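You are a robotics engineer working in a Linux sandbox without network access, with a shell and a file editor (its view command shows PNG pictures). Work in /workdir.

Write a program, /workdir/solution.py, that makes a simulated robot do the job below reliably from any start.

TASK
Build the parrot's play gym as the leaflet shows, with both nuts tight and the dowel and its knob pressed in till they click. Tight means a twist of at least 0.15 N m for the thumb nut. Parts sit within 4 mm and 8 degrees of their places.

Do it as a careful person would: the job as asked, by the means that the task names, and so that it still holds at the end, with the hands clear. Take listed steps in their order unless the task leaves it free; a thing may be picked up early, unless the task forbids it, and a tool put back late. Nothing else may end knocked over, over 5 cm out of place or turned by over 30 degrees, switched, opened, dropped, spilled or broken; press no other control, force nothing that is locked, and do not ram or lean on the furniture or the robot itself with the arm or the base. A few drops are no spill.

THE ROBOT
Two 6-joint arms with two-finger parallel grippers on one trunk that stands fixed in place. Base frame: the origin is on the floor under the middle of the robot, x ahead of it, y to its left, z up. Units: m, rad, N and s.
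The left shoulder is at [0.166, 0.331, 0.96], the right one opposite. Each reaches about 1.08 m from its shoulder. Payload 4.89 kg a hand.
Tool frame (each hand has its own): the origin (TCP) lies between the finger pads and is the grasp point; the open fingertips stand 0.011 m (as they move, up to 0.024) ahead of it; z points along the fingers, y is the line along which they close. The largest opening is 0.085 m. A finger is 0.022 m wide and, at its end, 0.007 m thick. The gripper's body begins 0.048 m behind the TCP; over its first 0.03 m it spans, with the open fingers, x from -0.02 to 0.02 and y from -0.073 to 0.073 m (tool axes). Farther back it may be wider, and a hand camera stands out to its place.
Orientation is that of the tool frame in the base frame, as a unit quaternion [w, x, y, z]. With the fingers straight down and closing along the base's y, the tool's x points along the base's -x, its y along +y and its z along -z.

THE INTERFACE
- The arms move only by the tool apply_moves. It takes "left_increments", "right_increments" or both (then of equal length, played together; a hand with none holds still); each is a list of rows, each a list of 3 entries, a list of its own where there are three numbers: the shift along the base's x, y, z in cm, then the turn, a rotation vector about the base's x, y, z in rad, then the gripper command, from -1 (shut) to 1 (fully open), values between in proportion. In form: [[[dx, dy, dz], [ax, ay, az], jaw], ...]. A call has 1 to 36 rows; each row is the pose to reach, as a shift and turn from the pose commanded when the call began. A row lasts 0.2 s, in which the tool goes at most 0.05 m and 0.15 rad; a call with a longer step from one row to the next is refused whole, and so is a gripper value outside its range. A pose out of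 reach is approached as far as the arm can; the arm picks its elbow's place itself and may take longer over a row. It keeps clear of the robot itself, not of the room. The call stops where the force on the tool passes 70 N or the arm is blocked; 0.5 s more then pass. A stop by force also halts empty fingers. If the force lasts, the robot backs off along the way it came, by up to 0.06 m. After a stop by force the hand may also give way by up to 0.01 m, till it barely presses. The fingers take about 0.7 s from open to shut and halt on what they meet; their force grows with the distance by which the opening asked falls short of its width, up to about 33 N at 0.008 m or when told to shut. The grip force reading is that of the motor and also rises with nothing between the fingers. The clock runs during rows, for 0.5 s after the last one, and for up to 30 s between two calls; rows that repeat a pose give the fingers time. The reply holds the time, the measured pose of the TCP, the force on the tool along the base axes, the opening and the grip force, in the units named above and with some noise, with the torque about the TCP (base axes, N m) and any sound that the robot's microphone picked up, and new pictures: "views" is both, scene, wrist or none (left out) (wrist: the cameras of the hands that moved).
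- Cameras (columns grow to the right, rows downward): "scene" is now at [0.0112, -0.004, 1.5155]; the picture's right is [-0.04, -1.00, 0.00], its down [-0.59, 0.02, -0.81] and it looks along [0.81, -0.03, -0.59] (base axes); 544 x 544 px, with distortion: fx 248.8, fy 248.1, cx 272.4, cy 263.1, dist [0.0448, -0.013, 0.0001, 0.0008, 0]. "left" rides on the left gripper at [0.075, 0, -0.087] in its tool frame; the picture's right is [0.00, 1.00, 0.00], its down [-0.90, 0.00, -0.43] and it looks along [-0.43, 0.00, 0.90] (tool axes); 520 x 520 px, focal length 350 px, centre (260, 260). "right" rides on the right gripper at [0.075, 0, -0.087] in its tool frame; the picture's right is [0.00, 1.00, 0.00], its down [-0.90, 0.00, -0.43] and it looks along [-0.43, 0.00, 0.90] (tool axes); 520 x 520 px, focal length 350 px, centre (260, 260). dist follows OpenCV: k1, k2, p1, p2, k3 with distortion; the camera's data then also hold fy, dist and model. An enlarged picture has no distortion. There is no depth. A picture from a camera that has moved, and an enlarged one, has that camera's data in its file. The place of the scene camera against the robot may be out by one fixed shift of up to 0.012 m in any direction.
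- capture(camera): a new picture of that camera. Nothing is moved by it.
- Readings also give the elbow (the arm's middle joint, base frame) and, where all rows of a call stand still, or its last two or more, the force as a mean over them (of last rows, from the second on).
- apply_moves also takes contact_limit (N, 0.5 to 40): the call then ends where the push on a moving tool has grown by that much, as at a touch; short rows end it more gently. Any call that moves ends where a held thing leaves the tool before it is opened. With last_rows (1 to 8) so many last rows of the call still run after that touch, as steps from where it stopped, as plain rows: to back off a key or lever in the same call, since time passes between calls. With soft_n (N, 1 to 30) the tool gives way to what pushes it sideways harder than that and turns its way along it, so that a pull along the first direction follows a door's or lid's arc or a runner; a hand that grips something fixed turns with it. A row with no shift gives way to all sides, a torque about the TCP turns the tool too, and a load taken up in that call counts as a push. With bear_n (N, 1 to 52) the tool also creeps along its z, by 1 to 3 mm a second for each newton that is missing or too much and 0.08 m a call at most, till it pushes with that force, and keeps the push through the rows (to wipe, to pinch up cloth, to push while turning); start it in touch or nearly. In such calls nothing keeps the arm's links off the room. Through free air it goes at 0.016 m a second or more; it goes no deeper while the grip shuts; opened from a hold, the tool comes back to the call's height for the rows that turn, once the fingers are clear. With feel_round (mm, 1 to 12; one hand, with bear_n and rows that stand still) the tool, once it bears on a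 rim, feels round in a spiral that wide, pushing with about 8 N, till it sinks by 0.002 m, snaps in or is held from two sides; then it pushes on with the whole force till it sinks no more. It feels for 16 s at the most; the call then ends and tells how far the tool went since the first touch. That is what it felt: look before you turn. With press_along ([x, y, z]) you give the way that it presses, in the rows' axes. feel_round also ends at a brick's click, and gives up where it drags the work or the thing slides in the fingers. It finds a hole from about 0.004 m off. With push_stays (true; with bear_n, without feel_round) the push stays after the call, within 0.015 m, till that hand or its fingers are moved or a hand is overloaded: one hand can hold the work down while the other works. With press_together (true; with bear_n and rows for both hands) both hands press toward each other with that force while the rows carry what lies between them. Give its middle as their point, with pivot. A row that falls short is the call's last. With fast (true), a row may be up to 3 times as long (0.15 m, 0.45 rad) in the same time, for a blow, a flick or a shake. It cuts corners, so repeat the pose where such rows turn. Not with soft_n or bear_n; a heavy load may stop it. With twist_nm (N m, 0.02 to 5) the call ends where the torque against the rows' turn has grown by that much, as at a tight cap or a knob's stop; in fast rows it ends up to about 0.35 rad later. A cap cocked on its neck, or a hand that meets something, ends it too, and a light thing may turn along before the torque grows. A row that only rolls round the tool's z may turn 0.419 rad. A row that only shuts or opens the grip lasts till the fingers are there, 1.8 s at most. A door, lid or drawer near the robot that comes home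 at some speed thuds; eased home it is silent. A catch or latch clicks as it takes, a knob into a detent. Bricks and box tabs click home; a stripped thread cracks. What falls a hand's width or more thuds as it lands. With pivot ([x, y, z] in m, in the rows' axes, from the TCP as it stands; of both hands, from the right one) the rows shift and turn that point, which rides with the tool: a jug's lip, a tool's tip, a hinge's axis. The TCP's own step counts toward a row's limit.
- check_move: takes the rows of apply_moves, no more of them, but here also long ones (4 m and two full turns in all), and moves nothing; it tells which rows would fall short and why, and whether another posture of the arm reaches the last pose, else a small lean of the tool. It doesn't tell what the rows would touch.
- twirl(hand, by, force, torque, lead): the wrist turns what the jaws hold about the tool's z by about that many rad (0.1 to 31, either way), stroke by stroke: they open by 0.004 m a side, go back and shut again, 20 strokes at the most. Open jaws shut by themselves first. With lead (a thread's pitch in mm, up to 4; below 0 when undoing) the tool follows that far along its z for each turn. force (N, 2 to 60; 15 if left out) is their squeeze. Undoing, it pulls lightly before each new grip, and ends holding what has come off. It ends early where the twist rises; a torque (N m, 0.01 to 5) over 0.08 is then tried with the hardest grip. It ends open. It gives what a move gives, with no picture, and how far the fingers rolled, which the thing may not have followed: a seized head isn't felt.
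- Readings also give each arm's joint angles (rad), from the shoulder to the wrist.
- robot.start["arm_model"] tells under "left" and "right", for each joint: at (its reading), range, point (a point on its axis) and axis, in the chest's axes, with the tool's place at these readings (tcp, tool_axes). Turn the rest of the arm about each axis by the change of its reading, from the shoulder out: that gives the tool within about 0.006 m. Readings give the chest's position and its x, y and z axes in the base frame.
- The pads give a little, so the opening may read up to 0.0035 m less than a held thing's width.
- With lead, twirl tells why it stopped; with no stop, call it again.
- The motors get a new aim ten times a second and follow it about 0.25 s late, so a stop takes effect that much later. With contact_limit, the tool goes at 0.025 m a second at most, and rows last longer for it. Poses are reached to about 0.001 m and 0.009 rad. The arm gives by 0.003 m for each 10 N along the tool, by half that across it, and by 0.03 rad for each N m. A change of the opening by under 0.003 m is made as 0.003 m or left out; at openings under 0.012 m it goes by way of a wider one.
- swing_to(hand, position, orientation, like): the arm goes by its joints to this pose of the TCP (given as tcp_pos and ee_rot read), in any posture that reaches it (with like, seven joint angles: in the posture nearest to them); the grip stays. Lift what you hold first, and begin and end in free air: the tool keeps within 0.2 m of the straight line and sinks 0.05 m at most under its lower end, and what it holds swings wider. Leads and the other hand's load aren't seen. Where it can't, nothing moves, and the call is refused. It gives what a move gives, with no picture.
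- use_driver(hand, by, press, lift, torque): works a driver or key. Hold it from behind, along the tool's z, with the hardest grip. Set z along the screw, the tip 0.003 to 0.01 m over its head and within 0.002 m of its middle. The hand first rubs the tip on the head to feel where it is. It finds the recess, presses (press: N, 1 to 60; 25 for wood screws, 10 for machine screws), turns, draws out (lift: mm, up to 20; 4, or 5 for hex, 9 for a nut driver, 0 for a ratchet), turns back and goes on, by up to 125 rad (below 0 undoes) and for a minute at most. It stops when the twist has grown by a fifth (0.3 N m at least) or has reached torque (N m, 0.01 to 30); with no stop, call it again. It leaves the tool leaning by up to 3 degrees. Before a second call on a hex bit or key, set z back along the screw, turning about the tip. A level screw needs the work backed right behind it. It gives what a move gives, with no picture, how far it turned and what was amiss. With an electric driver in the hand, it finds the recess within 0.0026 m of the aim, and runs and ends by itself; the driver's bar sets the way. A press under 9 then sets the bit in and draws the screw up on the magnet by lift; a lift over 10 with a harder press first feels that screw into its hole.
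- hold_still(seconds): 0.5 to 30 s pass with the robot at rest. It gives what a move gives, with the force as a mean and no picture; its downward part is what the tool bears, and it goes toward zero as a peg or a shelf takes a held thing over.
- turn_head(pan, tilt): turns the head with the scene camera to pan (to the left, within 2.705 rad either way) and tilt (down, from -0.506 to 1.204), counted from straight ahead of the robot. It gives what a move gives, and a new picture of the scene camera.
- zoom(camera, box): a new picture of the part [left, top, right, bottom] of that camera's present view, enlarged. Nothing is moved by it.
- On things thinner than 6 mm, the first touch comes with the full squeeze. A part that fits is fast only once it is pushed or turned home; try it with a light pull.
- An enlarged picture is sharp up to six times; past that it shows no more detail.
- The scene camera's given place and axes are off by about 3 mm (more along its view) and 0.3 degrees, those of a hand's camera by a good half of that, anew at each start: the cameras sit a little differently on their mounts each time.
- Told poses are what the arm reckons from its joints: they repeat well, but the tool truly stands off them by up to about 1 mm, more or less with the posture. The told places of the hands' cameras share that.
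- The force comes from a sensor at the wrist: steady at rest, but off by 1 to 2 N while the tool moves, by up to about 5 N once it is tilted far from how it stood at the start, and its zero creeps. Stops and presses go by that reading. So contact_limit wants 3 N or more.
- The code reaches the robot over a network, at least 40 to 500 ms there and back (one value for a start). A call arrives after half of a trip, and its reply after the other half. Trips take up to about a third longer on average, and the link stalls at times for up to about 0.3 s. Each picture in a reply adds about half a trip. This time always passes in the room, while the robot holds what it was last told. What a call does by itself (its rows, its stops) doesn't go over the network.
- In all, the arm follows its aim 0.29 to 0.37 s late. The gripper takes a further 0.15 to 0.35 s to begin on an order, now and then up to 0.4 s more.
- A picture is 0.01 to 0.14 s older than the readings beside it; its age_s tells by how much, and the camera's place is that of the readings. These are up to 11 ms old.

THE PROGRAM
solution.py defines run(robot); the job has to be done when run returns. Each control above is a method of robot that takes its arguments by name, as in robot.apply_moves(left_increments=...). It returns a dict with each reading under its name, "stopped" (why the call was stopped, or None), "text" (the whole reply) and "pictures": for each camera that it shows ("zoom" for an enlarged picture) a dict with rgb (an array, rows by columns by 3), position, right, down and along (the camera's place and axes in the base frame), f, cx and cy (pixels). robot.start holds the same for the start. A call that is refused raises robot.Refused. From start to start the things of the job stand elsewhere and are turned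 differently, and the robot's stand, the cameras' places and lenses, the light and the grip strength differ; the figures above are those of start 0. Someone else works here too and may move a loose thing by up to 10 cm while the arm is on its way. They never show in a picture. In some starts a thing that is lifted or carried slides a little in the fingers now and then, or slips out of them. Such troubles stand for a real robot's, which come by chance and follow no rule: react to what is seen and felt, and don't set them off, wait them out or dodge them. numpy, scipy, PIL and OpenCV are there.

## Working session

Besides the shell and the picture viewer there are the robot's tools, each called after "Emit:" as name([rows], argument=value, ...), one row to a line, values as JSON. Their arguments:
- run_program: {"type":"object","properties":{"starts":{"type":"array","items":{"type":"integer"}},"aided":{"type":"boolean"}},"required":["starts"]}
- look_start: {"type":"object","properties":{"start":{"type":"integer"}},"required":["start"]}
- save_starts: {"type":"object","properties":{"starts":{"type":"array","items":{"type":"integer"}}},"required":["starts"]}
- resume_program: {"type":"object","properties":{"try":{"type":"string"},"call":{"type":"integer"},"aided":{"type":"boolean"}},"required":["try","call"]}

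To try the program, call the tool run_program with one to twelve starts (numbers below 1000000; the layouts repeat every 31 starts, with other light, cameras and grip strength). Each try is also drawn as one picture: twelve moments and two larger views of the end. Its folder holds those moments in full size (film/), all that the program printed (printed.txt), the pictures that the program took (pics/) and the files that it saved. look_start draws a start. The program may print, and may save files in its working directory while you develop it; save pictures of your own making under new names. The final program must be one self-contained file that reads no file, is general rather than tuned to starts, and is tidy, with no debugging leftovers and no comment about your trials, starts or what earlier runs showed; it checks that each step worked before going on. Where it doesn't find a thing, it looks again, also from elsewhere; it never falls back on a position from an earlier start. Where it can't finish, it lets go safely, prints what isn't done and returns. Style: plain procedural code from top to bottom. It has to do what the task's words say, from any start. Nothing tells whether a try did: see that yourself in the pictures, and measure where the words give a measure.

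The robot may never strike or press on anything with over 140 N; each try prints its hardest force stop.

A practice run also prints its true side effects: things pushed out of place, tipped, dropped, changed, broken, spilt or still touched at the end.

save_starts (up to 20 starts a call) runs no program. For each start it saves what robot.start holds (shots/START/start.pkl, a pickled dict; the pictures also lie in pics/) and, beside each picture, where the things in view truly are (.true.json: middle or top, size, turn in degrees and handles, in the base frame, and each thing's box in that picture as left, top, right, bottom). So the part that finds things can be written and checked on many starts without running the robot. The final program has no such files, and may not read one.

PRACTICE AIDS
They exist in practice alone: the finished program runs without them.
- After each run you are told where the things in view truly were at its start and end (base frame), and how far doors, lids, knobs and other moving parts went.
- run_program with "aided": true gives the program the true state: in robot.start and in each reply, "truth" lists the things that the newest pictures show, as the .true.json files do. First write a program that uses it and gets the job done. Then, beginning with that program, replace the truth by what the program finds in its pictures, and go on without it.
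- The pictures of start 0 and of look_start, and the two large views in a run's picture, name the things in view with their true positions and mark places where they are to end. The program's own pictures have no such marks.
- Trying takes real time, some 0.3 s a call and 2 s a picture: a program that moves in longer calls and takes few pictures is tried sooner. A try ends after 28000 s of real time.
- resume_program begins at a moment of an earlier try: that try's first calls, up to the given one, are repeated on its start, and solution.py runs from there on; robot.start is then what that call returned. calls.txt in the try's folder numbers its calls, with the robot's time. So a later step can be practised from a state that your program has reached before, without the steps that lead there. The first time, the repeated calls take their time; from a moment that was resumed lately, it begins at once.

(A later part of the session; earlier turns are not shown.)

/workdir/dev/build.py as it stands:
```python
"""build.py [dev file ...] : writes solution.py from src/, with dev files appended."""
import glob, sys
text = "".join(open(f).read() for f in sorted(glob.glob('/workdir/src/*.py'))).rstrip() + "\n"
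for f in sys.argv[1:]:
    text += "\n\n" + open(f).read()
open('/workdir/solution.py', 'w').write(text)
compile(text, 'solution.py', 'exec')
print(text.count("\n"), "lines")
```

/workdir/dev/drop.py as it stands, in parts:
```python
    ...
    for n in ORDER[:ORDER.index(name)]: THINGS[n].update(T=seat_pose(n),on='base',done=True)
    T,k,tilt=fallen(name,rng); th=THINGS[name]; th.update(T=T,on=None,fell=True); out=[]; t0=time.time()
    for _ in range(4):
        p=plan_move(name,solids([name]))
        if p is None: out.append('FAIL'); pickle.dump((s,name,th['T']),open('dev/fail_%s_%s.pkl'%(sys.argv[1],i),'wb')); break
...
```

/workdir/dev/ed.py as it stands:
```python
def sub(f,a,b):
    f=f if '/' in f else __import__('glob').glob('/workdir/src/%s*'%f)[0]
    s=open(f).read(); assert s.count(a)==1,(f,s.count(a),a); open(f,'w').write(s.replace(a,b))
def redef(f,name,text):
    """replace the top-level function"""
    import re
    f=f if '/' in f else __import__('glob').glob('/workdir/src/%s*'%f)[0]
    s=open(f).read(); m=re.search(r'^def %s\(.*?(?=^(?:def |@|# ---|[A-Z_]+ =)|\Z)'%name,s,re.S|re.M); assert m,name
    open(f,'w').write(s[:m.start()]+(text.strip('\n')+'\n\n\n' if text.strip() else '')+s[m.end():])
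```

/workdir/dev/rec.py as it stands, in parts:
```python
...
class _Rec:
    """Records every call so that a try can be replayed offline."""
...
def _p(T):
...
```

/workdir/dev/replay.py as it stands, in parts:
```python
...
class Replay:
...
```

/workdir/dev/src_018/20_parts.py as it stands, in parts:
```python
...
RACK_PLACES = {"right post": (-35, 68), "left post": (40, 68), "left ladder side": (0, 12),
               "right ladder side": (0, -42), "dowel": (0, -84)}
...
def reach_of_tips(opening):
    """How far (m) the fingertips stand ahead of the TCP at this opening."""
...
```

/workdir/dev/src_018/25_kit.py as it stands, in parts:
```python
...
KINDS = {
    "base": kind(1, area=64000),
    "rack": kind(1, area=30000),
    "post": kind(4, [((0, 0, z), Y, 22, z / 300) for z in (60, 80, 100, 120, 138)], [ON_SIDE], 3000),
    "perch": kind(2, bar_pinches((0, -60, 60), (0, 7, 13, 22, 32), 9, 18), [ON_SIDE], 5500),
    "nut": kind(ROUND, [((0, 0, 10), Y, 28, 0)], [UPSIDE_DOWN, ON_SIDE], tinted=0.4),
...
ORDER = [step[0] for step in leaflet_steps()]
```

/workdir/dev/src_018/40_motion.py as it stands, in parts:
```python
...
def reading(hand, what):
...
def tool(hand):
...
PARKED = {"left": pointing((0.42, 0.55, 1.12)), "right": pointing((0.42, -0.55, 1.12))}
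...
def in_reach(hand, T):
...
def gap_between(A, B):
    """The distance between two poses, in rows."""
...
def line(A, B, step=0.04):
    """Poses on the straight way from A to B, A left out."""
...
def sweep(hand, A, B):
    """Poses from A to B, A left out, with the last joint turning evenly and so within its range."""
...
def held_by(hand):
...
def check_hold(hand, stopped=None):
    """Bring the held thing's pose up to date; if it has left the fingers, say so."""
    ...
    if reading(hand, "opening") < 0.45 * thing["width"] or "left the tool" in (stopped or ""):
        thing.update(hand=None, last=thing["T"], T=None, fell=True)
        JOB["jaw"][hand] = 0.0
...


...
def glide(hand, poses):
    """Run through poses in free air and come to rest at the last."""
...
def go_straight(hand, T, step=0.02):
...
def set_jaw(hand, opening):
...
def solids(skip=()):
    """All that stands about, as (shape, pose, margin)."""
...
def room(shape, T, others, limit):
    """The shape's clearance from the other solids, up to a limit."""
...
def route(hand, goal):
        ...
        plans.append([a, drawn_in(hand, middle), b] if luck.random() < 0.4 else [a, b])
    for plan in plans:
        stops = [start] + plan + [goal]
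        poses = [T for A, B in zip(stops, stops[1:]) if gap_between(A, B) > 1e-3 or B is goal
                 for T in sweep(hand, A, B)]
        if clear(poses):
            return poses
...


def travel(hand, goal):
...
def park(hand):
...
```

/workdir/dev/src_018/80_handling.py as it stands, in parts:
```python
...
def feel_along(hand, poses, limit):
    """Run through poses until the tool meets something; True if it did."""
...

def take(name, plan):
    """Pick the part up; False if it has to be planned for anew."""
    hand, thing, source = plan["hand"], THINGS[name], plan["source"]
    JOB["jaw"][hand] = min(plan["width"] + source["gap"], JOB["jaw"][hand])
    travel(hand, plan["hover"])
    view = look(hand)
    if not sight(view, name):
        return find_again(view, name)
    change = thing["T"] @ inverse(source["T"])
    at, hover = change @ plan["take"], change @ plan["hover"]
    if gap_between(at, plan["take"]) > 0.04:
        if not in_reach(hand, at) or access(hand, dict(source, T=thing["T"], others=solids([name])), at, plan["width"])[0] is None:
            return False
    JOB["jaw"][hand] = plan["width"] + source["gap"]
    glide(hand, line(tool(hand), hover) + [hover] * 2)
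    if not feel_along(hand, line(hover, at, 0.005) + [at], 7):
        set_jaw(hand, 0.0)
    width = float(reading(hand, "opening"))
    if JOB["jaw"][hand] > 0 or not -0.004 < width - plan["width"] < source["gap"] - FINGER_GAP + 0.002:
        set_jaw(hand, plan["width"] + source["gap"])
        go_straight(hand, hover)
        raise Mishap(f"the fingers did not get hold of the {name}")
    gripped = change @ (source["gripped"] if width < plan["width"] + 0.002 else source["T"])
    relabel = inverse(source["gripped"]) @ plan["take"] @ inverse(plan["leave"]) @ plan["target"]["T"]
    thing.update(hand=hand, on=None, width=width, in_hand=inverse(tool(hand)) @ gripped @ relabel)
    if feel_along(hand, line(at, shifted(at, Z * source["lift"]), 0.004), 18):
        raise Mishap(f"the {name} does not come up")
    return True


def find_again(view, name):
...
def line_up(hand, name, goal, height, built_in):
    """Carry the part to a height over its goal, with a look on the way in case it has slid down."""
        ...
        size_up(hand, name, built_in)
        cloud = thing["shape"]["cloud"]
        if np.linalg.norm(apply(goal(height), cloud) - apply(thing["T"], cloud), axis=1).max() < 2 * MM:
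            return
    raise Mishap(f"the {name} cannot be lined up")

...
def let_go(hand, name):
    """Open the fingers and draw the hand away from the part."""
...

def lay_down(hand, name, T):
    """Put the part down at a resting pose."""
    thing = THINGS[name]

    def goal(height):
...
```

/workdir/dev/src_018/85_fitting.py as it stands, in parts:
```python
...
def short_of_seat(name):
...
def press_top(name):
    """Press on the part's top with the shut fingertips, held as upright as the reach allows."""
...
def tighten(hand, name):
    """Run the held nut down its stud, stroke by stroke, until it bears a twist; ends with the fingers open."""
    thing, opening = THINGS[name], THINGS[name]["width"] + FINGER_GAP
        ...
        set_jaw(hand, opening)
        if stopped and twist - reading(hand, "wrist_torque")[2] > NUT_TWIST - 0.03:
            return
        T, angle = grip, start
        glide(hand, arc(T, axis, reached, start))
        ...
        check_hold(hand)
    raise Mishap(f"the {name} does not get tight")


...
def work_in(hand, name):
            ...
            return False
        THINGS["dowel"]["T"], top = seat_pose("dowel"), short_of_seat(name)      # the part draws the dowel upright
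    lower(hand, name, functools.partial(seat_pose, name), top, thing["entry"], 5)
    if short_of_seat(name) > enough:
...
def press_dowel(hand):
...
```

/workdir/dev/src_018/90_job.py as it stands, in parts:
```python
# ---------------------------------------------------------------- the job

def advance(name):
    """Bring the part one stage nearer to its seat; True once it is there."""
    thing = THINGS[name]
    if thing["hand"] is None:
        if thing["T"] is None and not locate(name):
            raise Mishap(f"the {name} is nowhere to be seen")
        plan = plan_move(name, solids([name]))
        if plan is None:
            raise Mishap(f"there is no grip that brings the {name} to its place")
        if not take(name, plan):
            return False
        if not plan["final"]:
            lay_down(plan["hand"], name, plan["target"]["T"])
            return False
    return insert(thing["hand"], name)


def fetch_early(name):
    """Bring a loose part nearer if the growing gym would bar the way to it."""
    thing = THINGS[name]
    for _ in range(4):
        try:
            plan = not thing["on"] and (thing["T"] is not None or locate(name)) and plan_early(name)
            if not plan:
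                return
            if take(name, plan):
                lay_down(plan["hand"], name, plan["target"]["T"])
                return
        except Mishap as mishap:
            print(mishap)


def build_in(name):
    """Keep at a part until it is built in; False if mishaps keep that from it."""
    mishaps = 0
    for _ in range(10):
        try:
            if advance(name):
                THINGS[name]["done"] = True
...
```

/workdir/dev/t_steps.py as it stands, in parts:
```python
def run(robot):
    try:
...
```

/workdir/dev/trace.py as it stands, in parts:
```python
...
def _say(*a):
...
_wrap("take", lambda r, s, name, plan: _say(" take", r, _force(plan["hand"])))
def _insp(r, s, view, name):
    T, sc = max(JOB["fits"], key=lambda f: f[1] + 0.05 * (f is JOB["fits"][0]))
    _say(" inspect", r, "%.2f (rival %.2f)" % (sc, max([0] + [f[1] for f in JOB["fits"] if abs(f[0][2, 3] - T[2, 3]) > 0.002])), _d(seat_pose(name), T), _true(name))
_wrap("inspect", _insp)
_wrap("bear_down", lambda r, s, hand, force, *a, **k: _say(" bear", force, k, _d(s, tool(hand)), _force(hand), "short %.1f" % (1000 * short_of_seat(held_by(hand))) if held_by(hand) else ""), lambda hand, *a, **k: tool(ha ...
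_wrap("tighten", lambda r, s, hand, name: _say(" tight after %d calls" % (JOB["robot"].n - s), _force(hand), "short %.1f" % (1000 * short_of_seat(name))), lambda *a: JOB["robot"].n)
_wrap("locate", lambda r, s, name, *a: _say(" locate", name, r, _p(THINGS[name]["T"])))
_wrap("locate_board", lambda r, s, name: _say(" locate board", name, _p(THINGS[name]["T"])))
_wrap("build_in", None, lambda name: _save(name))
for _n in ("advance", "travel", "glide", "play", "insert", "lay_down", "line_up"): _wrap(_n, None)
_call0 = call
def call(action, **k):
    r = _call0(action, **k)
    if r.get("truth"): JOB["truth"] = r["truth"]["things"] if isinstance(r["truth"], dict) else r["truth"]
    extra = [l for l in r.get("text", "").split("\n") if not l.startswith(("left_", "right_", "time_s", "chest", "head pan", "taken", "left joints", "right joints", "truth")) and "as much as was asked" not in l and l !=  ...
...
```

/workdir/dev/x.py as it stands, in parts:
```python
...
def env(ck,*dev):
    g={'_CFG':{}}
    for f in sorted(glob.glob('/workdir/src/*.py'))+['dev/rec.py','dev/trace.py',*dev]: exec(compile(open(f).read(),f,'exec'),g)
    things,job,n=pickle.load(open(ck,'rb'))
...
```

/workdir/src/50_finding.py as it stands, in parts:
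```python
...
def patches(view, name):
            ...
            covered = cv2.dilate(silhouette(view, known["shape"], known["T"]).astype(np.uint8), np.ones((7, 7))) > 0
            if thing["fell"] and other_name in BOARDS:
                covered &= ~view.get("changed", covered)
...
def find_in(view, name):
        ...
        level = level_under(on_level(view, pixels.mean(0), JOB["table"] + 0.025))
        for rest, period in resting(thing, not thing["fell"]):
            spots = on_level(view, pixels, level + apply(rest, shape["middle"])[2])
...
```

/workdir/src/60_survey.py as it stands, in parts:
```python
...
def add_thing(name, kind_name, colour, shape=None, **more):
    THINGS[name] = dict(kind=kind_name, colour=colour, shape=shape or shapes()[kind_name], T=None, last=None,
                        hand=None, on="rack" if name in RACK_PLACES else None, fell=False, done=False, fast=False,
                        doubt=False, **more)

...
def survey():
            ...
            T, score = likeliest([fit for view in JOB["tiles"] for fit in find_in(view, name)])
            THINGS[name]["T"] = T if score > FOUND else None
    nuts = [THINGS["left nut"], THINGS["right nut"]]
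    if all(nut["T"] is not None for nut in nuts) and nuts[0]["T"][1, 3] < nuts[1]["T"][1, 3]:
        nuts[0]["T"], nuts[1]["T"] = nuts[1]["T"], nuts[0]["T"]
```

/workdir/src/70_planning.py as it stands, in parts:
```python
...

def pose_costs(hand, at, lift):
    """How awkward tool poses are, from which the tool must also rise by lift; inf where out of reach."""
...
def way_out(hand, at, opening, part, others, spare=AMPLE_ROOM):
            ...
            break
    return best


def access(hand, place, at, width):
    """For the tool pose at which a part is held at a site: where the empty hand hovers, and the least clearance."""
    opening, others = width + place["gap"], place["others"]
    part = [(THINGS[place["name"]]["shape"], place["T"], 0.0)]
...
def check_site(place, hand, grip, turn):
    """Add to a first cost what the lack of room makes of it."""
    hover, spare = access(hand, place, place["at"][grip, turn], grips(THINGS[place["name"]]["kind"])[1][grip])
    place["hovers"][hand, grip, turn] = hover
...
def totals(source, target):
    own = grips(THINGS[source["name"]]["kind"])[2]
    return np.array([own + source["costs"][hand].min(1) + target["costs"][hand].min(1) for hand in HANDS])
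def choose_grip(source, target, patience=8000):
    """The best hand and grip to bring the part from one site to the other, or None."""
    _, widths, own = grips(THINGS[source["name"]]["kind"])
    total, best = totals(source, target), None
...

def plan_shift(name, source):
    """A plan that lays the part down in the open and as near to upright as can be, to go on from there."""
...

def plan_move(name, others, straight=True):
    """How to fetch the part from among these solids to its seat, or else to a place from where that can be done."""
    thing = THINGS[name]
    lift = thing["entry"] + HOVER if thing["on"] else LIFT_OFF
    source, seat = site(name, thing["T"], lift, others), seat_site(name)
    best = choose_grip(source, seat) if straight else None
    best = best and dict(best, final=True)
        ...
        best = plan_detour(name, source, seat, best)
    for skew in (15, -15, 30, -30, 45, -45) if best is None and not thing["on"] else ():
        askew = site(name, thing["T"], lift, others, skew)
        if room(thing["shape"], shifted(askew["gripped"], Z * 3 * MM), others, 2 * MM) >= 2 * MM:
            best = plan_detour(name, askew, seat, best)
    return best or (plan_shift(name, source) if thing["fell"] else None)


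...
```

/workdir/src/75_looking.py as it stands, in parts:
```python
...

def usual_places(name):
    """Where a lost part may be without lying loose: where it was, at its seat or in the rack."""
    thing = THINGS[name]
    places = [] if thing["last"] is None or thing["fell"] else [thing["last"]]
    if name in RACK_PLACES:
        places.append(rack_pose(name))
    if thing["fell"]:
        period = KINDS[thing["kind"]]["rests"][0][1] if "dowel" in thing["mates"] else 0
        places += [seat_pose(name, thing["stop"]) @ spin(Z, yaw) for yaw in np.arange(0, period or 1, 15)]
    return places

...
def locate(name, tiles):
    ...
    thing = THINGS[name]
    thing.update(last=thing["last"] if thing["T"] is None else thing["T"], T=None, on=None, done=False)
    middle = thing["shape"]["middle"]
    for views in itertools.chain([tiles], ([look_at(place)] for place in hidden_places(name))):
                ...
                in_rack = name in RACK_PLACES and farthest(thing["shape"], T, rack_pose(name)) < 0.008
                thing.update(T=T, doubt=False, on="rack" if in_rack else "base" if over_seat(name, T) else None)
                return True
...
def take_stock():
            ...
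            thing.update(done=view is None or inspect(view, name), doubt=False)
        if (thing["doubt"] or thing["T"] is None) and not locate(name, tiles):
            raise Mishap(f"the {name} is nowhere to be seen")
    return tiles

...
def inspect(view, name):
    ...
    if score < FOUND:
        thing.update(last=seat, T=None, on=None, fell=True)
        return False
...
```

```bash
cd /workdir && python - <<'E'
import sys; sys.path.insert(0,'dev')
from ed import *
sub('50','if thing["fell"] and other_name in BOARDS:','if thing["last"] is not None and other_name in BOARDS:')
sub('50','resting(thing, not thing["fell"])','resting(thing, thing["last"] is None)')
sub('60','''fell=False, done=False, fast=False,
                        doubt=False, **more)''','''done=False, fast=False, doubt=False,
                        sought=False, **more)''')
sub('40','last=thing["T"], T=None, fell=True)','last=thing["T"], T=None)')
sub('75','thing.update(last=seat, T=None, on=None, fell=True)','thing.update(last=seat, T=None, on=None)')
redef('75','usual_places','''
def usual_places(name):
    """Where a lost part may be without lying loose: where it was, at its seat or in the rack."""
    thing = THINGS[name]
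    if thing["last"] is None:
        return []
    period = KINDS[thing["kind"]]["rests"][0][1] if "dowel" in thing["mates"] else 0
    return ([thing["last"]] + [seat_pose(name, thing["stop"]) @ spin(Z, yaw) for yaw in np.arange(0, period or 1, 15)]
            + ([rack_pose(name)] if name in RACK_PLACES else []))
''')
sub('75','T=None, on=None, done=False)\n    middle','T=None, on=None, done=False, doubt=False,\n                 sought=True)\n    middle')
sub('75','thing.update(T=T, doubt=False, on=','thing.update(T=T, sought=False, on=')
sub('75','''        if (thing["doubt"] or thing["T"] is None) and not locate(name, tiles):
            raise Mishap(f"the {name} is nowhere to be seen")
''','''        if thing["doubt"] or thing["T"] is None and not thing["sought"]:
            locate(name, tiles)
''')
# ---- planning
sub('70','def pose_costs(','''def grips_of(name):
    """The ways to hold a part; while it is held, only the one."""
    thing = THINGS[name]
    if thing["hand"] is None:
        return grips(thing["kind"])
    return inverse(thing["in_hand"])[None], np.array([thing["width"]]), np.zeros(1)


def pose_costs(''')
redef('70','site','''
def site(name, T, lift, others):
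    """A pose among other solids at which the part is to be taken or left, with a first cost of each grip and turn."""
    thing, (held, widths, _) = THINGS[name], grips_of(name)
    flips = KINDS[thing["kind"]]["flips"][:None if lean(T) > 45 or thing["hand"] else 1]
    at = np.vstack([T @ KINDS[thing["kind"]]["turns"] @ flip for flip in flips])[None] @ held[:, None]
    lowest = (at[..., 2, 3] + reach_of_tips(widths)[:, None] * at[..., 2, 2] - 0.011 * np.abs(at[..., 2, 0])
              - ((widths[:, None] + FINGER_GAP) / 2 + 0.007) * np.abs(at[..., 2, 1]))
    floor = apply(T, thing["shape"]["cloud"])[:, 2].min()
    if thing["kind"] in ("perch", "rung"):
        floor = level_under(at[..., :3, 3] + 0.02 * at[..., :3, 2])
    over_floor = (lowest - floor) / MM
    usable = (over_floor > 1.5) & (at[..., 2, 2] < -0.2)
    costs = {hand: np.full(usable.shape, np.inf) for hand in HANDS}
    for hand in [thing["hand"]] if thing["hand"] else HANDS:
        costs[hand][usable] = pose_costs(hand, at[usable], lift) + 0.5 * np.maximum(0, 2.5 - over_floor[usable])
    return dict(name=name, T=T, lift=lift, others=others, at=at, costs=costs, hovers={})
''')
sub('70','width + place["gap"], place["others"]','width + FINGER_GAP, place["others"]')
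sub('70','grips(THINGS[place["name"]]["kind"])[1][grip]','grips_of(place["name"])[1][grip]')
sub('70','own = grips(THINGS[source["name"]]["kind"])[2]','own = grips_of(source["name"])[2]')
sub('70','_, widths, own = grips(THINGS[source["name"]]["kind"])','_, widths, own = grips_of(source["name"])')
sub('70','''    for skew in (15, -15, 30, -30, 45, -45) if best is None and not thing["on"] else ():
        askew = site(name, thing["T"], lift, others, skew)
        if room(thing["shape"], shifted(askew["gripped"], Z * 3 * MM), others, 2 * MM) >= 2 * MM:
            best = plan_detour(name, askew, seat, best)
    return best or (plan_shift(name, source) if thing["fell"] else None)
''','''    return best
''')
redef('70','plan_shift','''
def plan_shift(name, source=None):
    """A plan that lays the part down in the open and as near to upright as can be, to go on from there."""
    def bound(rest):
        return totals(source or rest, rest).min() + lean(rest["T"]) / 15

    plans = (choose_grip(source or rest, rest, 800) for rest in sorted(rest_sites(name), key=bound)[:25])
    return next((dict(plan, final=False) for plan in plans if plan), None)
''')
sub('70','''def plan_move(name, others, straight=True):
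    """How to fetch the part from among these solids to its seat, or else to a place from where that can be done."""
    thing = THINGS[name]
    lift = thing["entry"] + HOVER if thing["on"] else LIFT_OFF
    source, seat = site(name, thing["T"], lift, others), seat_site(name)
''','''def source_site(name, others):
    thing = THINGS[name]
    return site(name, thing["T"], thing["entry"] + HOVER if thing["on"] else LIFT_OFF, others)


def plan_move(name, others, straight=True):
    """How to fetch the part from among these solids to its seat, or else to a place from where that can be done."""
    source, seat = source_site(name, others), seat_site(name)
''')
sub('40','''    for plan in plans:
        stops = [start] + plan + [goal]
        poses = [T for A, B in zip(stops, stops[1:]) if gap_between(A, B) > 1e-3 or B is goal
                 for T in sweep(hand, A, B)]
''','''    joins = [line] * bool(load) + [functools.partial(sweep, hand)]      # on a line, the load stays level
    for plan, join in itertools.product(plans, joins):
        stops = [start] + plan + [goal]
        poses = [T for A, B in zip(stops, stops[1:]) if gap_between(A, B) > 1e-3 or B is goal for T in join(A, B)]
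''')
# ---- handling
redef('80','take','''
def take(name, plan):
    """Pick the part up; False if it lies otherwise than was planned for."""
    hand, thing, source = plan["hand"], THINGS[name], plan["source"]
    JOB["jaw"][hand] = min(plan["width"] + FINGER_GAP, JOB["jaw"][hand])
    travel(hand, plan["hover"])
    if not sight(look(hand), name):
        thing["doubt"] = THINGS[thing["on"] or name]["doubt"] = True
        raise Mishap(f"the {name} is not where it was")
    change = thing["T"] @ inverse(source["T"])
    at, hover = change @ plan["take"], change @ plan["hover"]
    if gap_between(at, plan["take"]) > 0.04:
        if not in_reach(hand, at) or access(hand, dict(source, T=thing["T"], others=solids([name])), at, plan["width"])[0] is None:
            return False
    JOB["jaw"][hand] = plan["width"] + FINGER_GAP
    glide(hand, line(tool(hand), hover) + [hover] * 2)
    if not feel_along(hand, line(hover, at, 0.005) + [at], 7):
        set_jaw(hand, 0.0)
    width = float(reading(hand, "opening"))
    if JOB["jaw"][hand] == 0 and -0.004 < width - plan["width"] < 0.002:
        thing.update(hand=hand, width=width,
                     in_hand=inverse(tool(hand)) @ at @ inverse(plan["leave"]) @ plan["target"]["T"])
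        if not feel_along(hand, line(at, shifted(at, Z * source["lift"]), 0.004), 18):
            thing["on"] = None
            return True
    thing.update(hand=None, doubt=True)
    set_jaw(hand, plan["width"] + FINGER_GAP)
    go_straight(hand, hover)
    raise Mishap(f"the fingers did not get the {name} up")
''')
redef('80','find_again','')
sub('80','''        cloud = thing["shape"]["cloud"]
        if np.linalg.norm(apply(goal(height), cloud) - apply(thing["T"], cloud), axis=1).max() < 2 * MM:
''','''        if farthest(thing["shape"], goal(height), thing["T"]) < 2 * MM:
''')
sub('80','def lay_down(hand, name, T):\n    """Put the part down at a resting pose."""\n    thing = THINGS[name]\n',
 'def lay_down(name, T):\n    """Put the held part down at a resting pose."""\n    thing, hand = THINGS[name], THINGS[name]["hand"]\n')
open('src/80_handling.py','a').write('''def regard_as(name, plan):
    """Of the held part's like turns, go by the one that the plan has chosen."""
    THINGS[name]["in_hand"] = inverse(plan["leave"]) @ plan["target"]["T"]
    check_hold(plan["hand"])


def put_aside(name):
    """Lay the held part down wherever its grip allows."""
    plan = plan_shift(name)
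    if plan is None:
        raise Mishap(f"there is no place to lay the {name} down")
    regard_as(name, plan)
    lay_down(name, plan["target"]["T"])


''')
# ---- fitting
sub('85','''        THINGS["dowel"]["T"], top = seat_pose("dowel"), short_of_seat(name)      # the part draws the dowel upright
''','''        top = short_of_seat(name)
''')
sub('85','''        if stopped and twist - reading(hand, "wrist_torque")[2] > NUT_TWIST - 0.03:
            return
''','''        if stopped and twist - reading(hand, "wrist_torque")[2] > NUT_TWIST - 0.03:
            return True
''')
sub('85','''    raise Mishap(f"the {name} does not get tight")
''','''    return False
''')
sub('85','until it bears a twist; ends with the fingers open."""','until it bears a twist; False if it never does."""')
redef('85','insert','''
def insert(name):
    """Bring the held part to its seat."""
    thing, hand = THINGS[name], THINGS[name]["hand"]
    JOB["clicked"] = False
    line_up(hand, name, functools.partial(seat_pose, name), thing["entry"] + HOVER, True)
    if not work_in(hand, name):
        out = shifted(tool(hand), Z * max(0.0, thing["entry"] + HOVER - short_of_seat(name)))
        if not feel_along(hand, line(tool(hand), out, 0.004), 18):
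            raise Mishap(f"the {name} does not go in")


def make_fast(name):
    """Tighten or press home the part that is at its seat, if it is of that kind, and let go of it."""
    thing, hand = THINGS[name], THINGS[name]["hand"]
    if thing["kind"] == "nut":
        if hand is None:
            thing["T"], seat = seat_pose(name, max(0.0, short_of_seat(name))), dict(seat_site(name), lift=0.0)
            plan = choose_grip(seat, seat)
            if not (plan and take(name, plan)):
                raise Mishap(f"there is no grip for turning the {name}")
            hand = plan["hand"]
        thing["fast"] = tighten(hand, name)
    if hand:
        if thing["kind"] == "dowel":
            press_dowel(hand)
        thing.update(T=seat_pose(name, max(0.0, short_of_seat(name))), on="base")
        let_go(hand, name)
    if thing["kind"] in ("dowel", "knob"):
        if not JOB["clicked"]:
            press_top(name)
        thing["fast"] = JOB["clicked"]
''')
open('src/90_job.py','w').write('''# ---------------------------------------------------------------- the job

def fetch(name):
    """Pick the part up with a grip that takes it to its seat, or else bring it nearer to that; True if it is held."""
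    if THINGS[name]["T"] is None:
        THINGS[name]["sought"] = False
        raise Mishap(f"the {name} is nowhere to be seen")
    plan = plan_move(name, solids([name])) or plan_shift(name, source_site(name, solids([name])))
    if plan is None:
        raise Mishap(f"there is no grip for the {name}")
    if take(name, plan) and not plan["final"]:
        lay_down(name, plan["target"]["T"])
    return THINGS[name]["hand"] is not None


def seated(name):
    """Whether the part is in its seat, and wants no more than to be made fast."""
    thing = THINGS[name]
    return (thing["on"] == "base" and short_of_seat(name) < thing["stop"] + 0.0028
            and (thing["stop"] > 0 or np.linalg.norm(turn_between(thing["T"], seat_pose(name))) < np.radians(6)))


def advance(name, mishaps):
    """Bring the part one stage nearer to being built in; True once it is seen to be."""
    thing = THINGS[name]
    if thing["hand"]:
        seat = seat_site(name)
        plan = mishaps % 2 and choose_grip(seat, seat)
        if not plan:
            put_aside(name)
            return False
        regard_as(name, plan)
    elif not seated(name) and not fetch(name):
        return False
    if thing["hand"]:
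        insert(name)
    if thing["hand"] or not thing["fast"]:
        make_fast(name)
    at_hand = [hand for hand in HANDS if gap_between(tool(hand), PARKED[hand]) > 0.5]
    if not (at_hand and inspect(look(at_hand[0]), name)):
        view = look_at(apply(seat_pose(name), thing["shape"]["skin"]))
        if not (view and inspect(view, name)):
            thing["fast"] = False
            raise Mishap(f"the {name} is not at home in its seat")
    if thing["stop"] > 0 and not thing["fast"]:
        raise Mishap(f"the {name} is not fast")
    return True


def fetch_early(name):
    """Bring a loose part nearer if the growing gym would bar the way to it."""
    thing = THINGS[name]
    for _ in range(5):
        try:
            if thing["hand"]:
                put_aside(name)
            plan = not thing["on"] and thing["T"] is not None and plan_early(name)
            if not plan:
                return
            if take(name, plan):
                lay_down(name, plan["target"]["T"])
                return
        except Mishap as mishap:
            print(mishap)
            take_stock()


def build_in(name):
    """Keep at a part until it is built in; False if mishaps keep that from it."""
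    mishaps = 0
    for _ in range(16):
        try:
            if advance(name, mishaps):
                THINGS[name]["done"] = True
                return True
        except Mishap as mishap:
            print(mishap)
            mishaps += 1
            if mishaps > 7:
                break
            take_stock()
    return False


def build():
    survey()
    JOB["tiles"] = take_stock()
    for name in ORDER:
        fetch_early(name)
    for _ in range(len(ORDER) + 8):
        JOB["tiles"] = take_stock()
        undone = [name for name in ORDER if not THINGS[name]["done"]]
        if not undone or not build_in(undone[0]):
            return


def clear_away():
    """Lay down what is still held and take the hands out of the way."""
    for hand in HANDS:
        if held_by(hand):
            put_aside(held_by(hand))
        park(hand)


def run(robot):
    set_up(robot)
    for stage in (build, clear_away):
        try:
            stage()
        except (Mishap, robot.Refused) as trouble:
            print(trouble)
    undone = [name for name in ORDER if not THINGS[name]["done"]]
    print("Not built in: " + ", ".join(undone) if undone else "The play gym is built.")
''')
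E
grep -n "fell\|gripped\|\"gap\"\|find_again\|lay_down(" src/*; sed -n '/^def let_go/,$p' src/80_handling.py
```

```text
src/80_handling.py:87:def lay_down(name, T):
src/80_handling.py:112:    lay_down(name, plan["target"]["T"])
src/90_job.py:12:        lay_down(name, plan["target"]["T"])
src/90_job.py:61:                lay_down(name, plan["target"]["T"])
def let_go(hand, name):
    """Open the fingers and draw the hand away from the part."""
    thing = THINGS[name]
    thing.update(hand=None, last=thing["T"])
    opening = thing["width"] + FINGER_GAP
    set_jaw(hand, opening)
    away = way_out(hand, tool(hand), opening, [(thing["shape"], thing["T"], 0.0)], solids([name]))[0]
    go_straight(hand, shifted(tool(hand), -0.05 * tool(hand)[:3, 2]) if away is None else away, 0.012)


def lay_down(name, T):
    """Put the held part down at a resting pose."""
    thing, hand = THINGS[name], THINGS[name]["hand"]

    def goal(height):
        return shifted(T, Z * height)

    line_up(hand, name, goal, HOVER, False)
    lower(hand, name, goal, HOVER, 0.0, 3.5)
    let_go(hand, name)
    thing["T"] = T


def regard_as(name, plan):
    """Of the held part's like turns, go by the one that the plan has chosen."""
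    THINGS[name]["in_hand"] = inverse(plan["leave"]) @ plan["target"]["T"]
    check_hold(plan["hand"])


def put_aside(name):
    """Lay the held part down wherever its grip allows."""
    plan = plan_shift(name)
    if plan is None:
        raise Mishap(f"there is no place to lay the {name} down")
    regard_as(name, plan)
    lay_down(name, plan["target"]["T"])
```

```bash
cd /workdir && python - <<'E'
import sys,re; sys.path.insert(0,'dev')
from ed import *
sub('40','last=thing["T"], T=None)','last=thing["T"], T=None, on=None)')
sub('60','''            THINGS[name]["T"] = T if score > FOUND else None
''','''            THINGS[name]["T"] = T if score > FOUND else None
    for name in ORDER:
        if THINGS[name]["T"] is None:
            locate(name, JOB["tiles"])
''')
sub('90','''    survey()
    JOB["tiles"] = take_stock()
''','''    survey()
''')
s=open('dev/trace.py').read()
s=re.sub(r'_wrap\("fit_in_hand".*\n','''_LAST = {}
_wrap("likeliest", lambda r, s, fits: _LAST.update(fits=fits))
_wrap("likeness", lambda r, s, name, *a, **k: _LAST.setdefault("like", []).append((name, *r)))
_wrap("fit_in_hand", lambda r, s, view, name: _say(" in hand", " ".join("%.2f" % f[1] for f in _LAST["fits"]), _d(s, THINGS[name]["T"]), _true(name)), lambda view, name: view["tool"] @ THINGS[name]["in_hand"])
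''',s)
a=s.index('def _insp('); b=s.index('_wrap("bear_down"')
s=s[:a]+'''def _insp(r, s, view, name):
    fits = [f[1:] for f in _LAST["like"]]
    T, sc = max(fits, key=lambda f: f[1] + 0.05 * (f is fits[0]))
    _say(" inspect", name, r, "%.2f (rival %.2f)" % (sc, max([0] + [f[1] for f in fits if abs(f[0][2, 3] - T[2, 3]) > 0.002])), _d(seat_pose(name), T), _true(name))
_wrap("inspect", _insp, lambda *a: _LAST.update(like=[]))
def _m(name, T): return "None" if T is None else "(%.0f %.0f %.0f y%.0f l%.0f)" % (*(apply(T, THINGS[name]["shape"]["middle"]) * 1000), heading(T), lean(T))
_wrap("confirm", lambda r, s, name, guesses, first: _say(" confirm", first["camera"], [_m(name, T) for T in guesses], "->", _m(name, r[0]), "%.2f" % r[1], "flat", ["%.2f" % f[1] for f in _LAST["fits"][:len(guesses)]]))
def _stock(r, s):
    _say(" stock", " ".join("%s:%.2f/%.1f" % (n, sc, 1000 * farthest(THINGS[n]["shape"], T, s[n])) for n, T, sc in _LAST["like"][:_LAST.get("cut")] if s[n] is not None and (sc < 0.7 or farthest(THINGS[n]["shape"], T, s[n]) > 0.0025))[:150])
_wrap("take_stock", _stock, lambda: _LAST.update(like=[], cut=None) or {n: t["T"] for n, t in THINGS.items()})
_wrap("find_in", None, lambda *a: _LAST.get("cut") is None and _LAST.update(cut=len(_LAST.get("like", []))))
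_wrap("plan_shift", lambda p, s, name, *a: _plan(p, s, "SHIFT " + name), lambda *a: _tm.process_time())
_wrap("learn_cameras", lambda r, s, *a: _say("cameras", r, _true("base")))
'''+s[b:]
s=s.replace('''_say(" locate", name, r, _p(THINGS[name]["T"])))''','''_say(" locate", name, r, _m(name, THINGS[name]["T"]), THINGS[name]["on"], _true(name)))''')
s=s.replace('''_say(" locate board", name, _p(THINGS[name]["T"])))''','''_say(" locate board", name, _p(THINGS[name]["T"]), _true(name)))''')
s=s.replace('''_say(" tight after %d calls" %''','''_say(" tight", r, "after %d calls" %''')
s=s.replace('"line_up"): _wrap','"line_up", "make_fast", "fetch", "put_aside"): _wrap')
s=s.replace('''_wrap("build_in", None, lambda name: _save(name))''','''_wrap("build_in", None, lambda name: _save(name))
_wrap("take_stock", None, lambda: any(t["T"] is None or t["doubt"] for t in THINGS.values()) and _save("stock"))''')
s+='''
# ---- faults on purpose, to practise the recovery
_travel0 = travel
def travel(hand, goal):
    name = held_by(hand)
    if name is None or not _CFG.get("drop") or goal is PARKED[hand] or THINGS[name].get("dropped"): return _travel0(hand, goal)
    rng = JOB.setdefault("rng", np.random.default_rng([_CFG.get("seed", 0), int(abs(JOB["robot"].start["left_tcp_pos"][0]) * 1e4)]))
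    THINGS[name]["dropped"] = True
    if rng.random() > _CFG["drop"].get(THINGS[name]["kind"], _CFG["drop"].get("*", 0)): return _travel0(hand, goal)
    park(other(hand))
    poses = route(hand, goal)
    if poses is None: return _travel0(hand, goal)
    k = int(rng.integers(0, max(1, min(len(poses), 33) - 2)))
    aim = tool(hand); wide = float(np.clip(2 * (THINGS[name]["width"] + 0.012) / FULL_OPENING - 1, -1, 1))
    part = (poses + poses[-1:] * 4)[:k + 4]
    rows = [[(100 * (T[:3, 3] - aim[:3, 3])).tolist(), turn_between(aim, T).tolist(), -1.0 if i < k else wide] for i, T in enumerate(part)]
    call("apply_moves", **{hand + "_increments": rows[:36]})
    JOB["aim"][hand] = tool(hand)
    _say("DROP", name, "row %d of %d" % (k, len(poses)), _m(name, tool(hand) @ THINGS[name]["in_hand"]))
    set_jaw(hand, 0.0)
    return _travel0(hand, goal)
'''
open('dev/trace.py','w').write(s)
open('dev/t_steps.py','w').write('''_run0, _build_in0 = run, build_in
def set_up(robot): _set_up0(robot)
_GROUPS = [ORDER[:5], ORDER[5:11], ORDER[11:18], ORDER[18:19], ORDER[19:]]
def build_in(name):
    if name == _CFG.get("until"): return False
    if name in _CFG.get("skip", []):
        ORDER.remove(name); return True
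    if _build_in0(name): return True
    _say("GAVE UP", name); _save(name); print("gave up", name)
    if not _CFG.get("drop"): return False
    if THINGS[name]["hand"]: put_aside(name)
    group = next(g for g in _GROUPS if name in g)
    for n in group[group.index(name):]:
        if n in ORDER: ORDER.remove(n)
    return True
def run(robot):
    try:
        _run0(_Rec(robot))
    except Exception:
        print(_tb.format_exc()[-600:])
''')
s=open('dev/drop.py').read().replace(",fell=True","").replace("p=plan_move(name,solids([name]))","p=plan_move(name,solids([name])) or plan_shift(name,source_site(name,solids([name])))"); open('dev/drop.py','w').write(s)
E
python dev/build.py dev/rec.py dev/trace.py dev/t_steps.py; python -m pyflakes solution.py 2>&1 | head; cat > dev/t_surv2.py <<'E'
import sys; sys.path.insert(0,'dev')
from replay import *
g={'_CFG':{}}
for f in sorted(glob.glob('/workdir/src/*.py'))+['dev/rec.py','dev/trace.py','dev/t_steps.py']: exec(compile(open(f).read(),f,'exec'),g)
try: g['run'](Replay(sys.argv[1]))
except End as e: print(e)
E
python dev/t_surv2.py runs/018_start8; export OMP_NUM_THREADS=1; timeout 300 python dev/drop.py 3 11
```

```text
2264 lines
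python3.13: No module named pyflakes
[25 61s] cameras False ERR(-6.0 7.1 0.5 t0)
[31 61s] MISHAP in learn_cameras the base is not to be seen
the base is not to be seen
Not built in: right post, left post, perch, left nut, right nut, left ladder side, right ladder side, red rung, yellow rung, green rung, blue rung, dowel, blue block, orange wheel, purple hexagon, yellow wheel, red block, green knob, back cup, front cup
0 16 right post [866. 146. 776.] l90 tilt 0.0 | l c4.5 t30>t60 3s
1 17 perch [803. -80. 777.] l90 tilt 0.0 | l c6.2 t17>t73 3s
2 6 right nut [ 923. -274.  748.] l180 tilt 0 | r c12.0 t50>t40 l90 ; r c6.2 t40>t50 9s
3 13 left ladder side [769. 177. 771.] l90 tilt 0.0 | l c8.7 t20>t70 l0 ; l c0.9 t10>t10 4s
4 11 blue rung [784. 307. 750.] l0 tilt 0.0 | l c2.4 t13>t13 1s
5 12 dowel [885. 122. 774.] l93 tilt 0.0 | r c7.2 t53>t40 13s
6 1 red block [ 938. -224.  749.] l0 tilt 0 | r c2.4 t0 >t0  1s
7 11 purple hexagon [ 737. -174.  757.] l90 tilt 0 | r c8.3 t40>t50 7s
8 14 orange wheel [ 852. -251.  748.] l0 tilt 0 | r c3.5 t30>t30 3s
9 9 green knob [837. -13. 778.] l0 tilt 0 | l c2.5 t10>t10 4s
10 18 front cup [ 950. -327.  758.] l180 tilt 0 | r c9.0 t50>t45 l85 ; r c3.7 t45>t40 1s
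```

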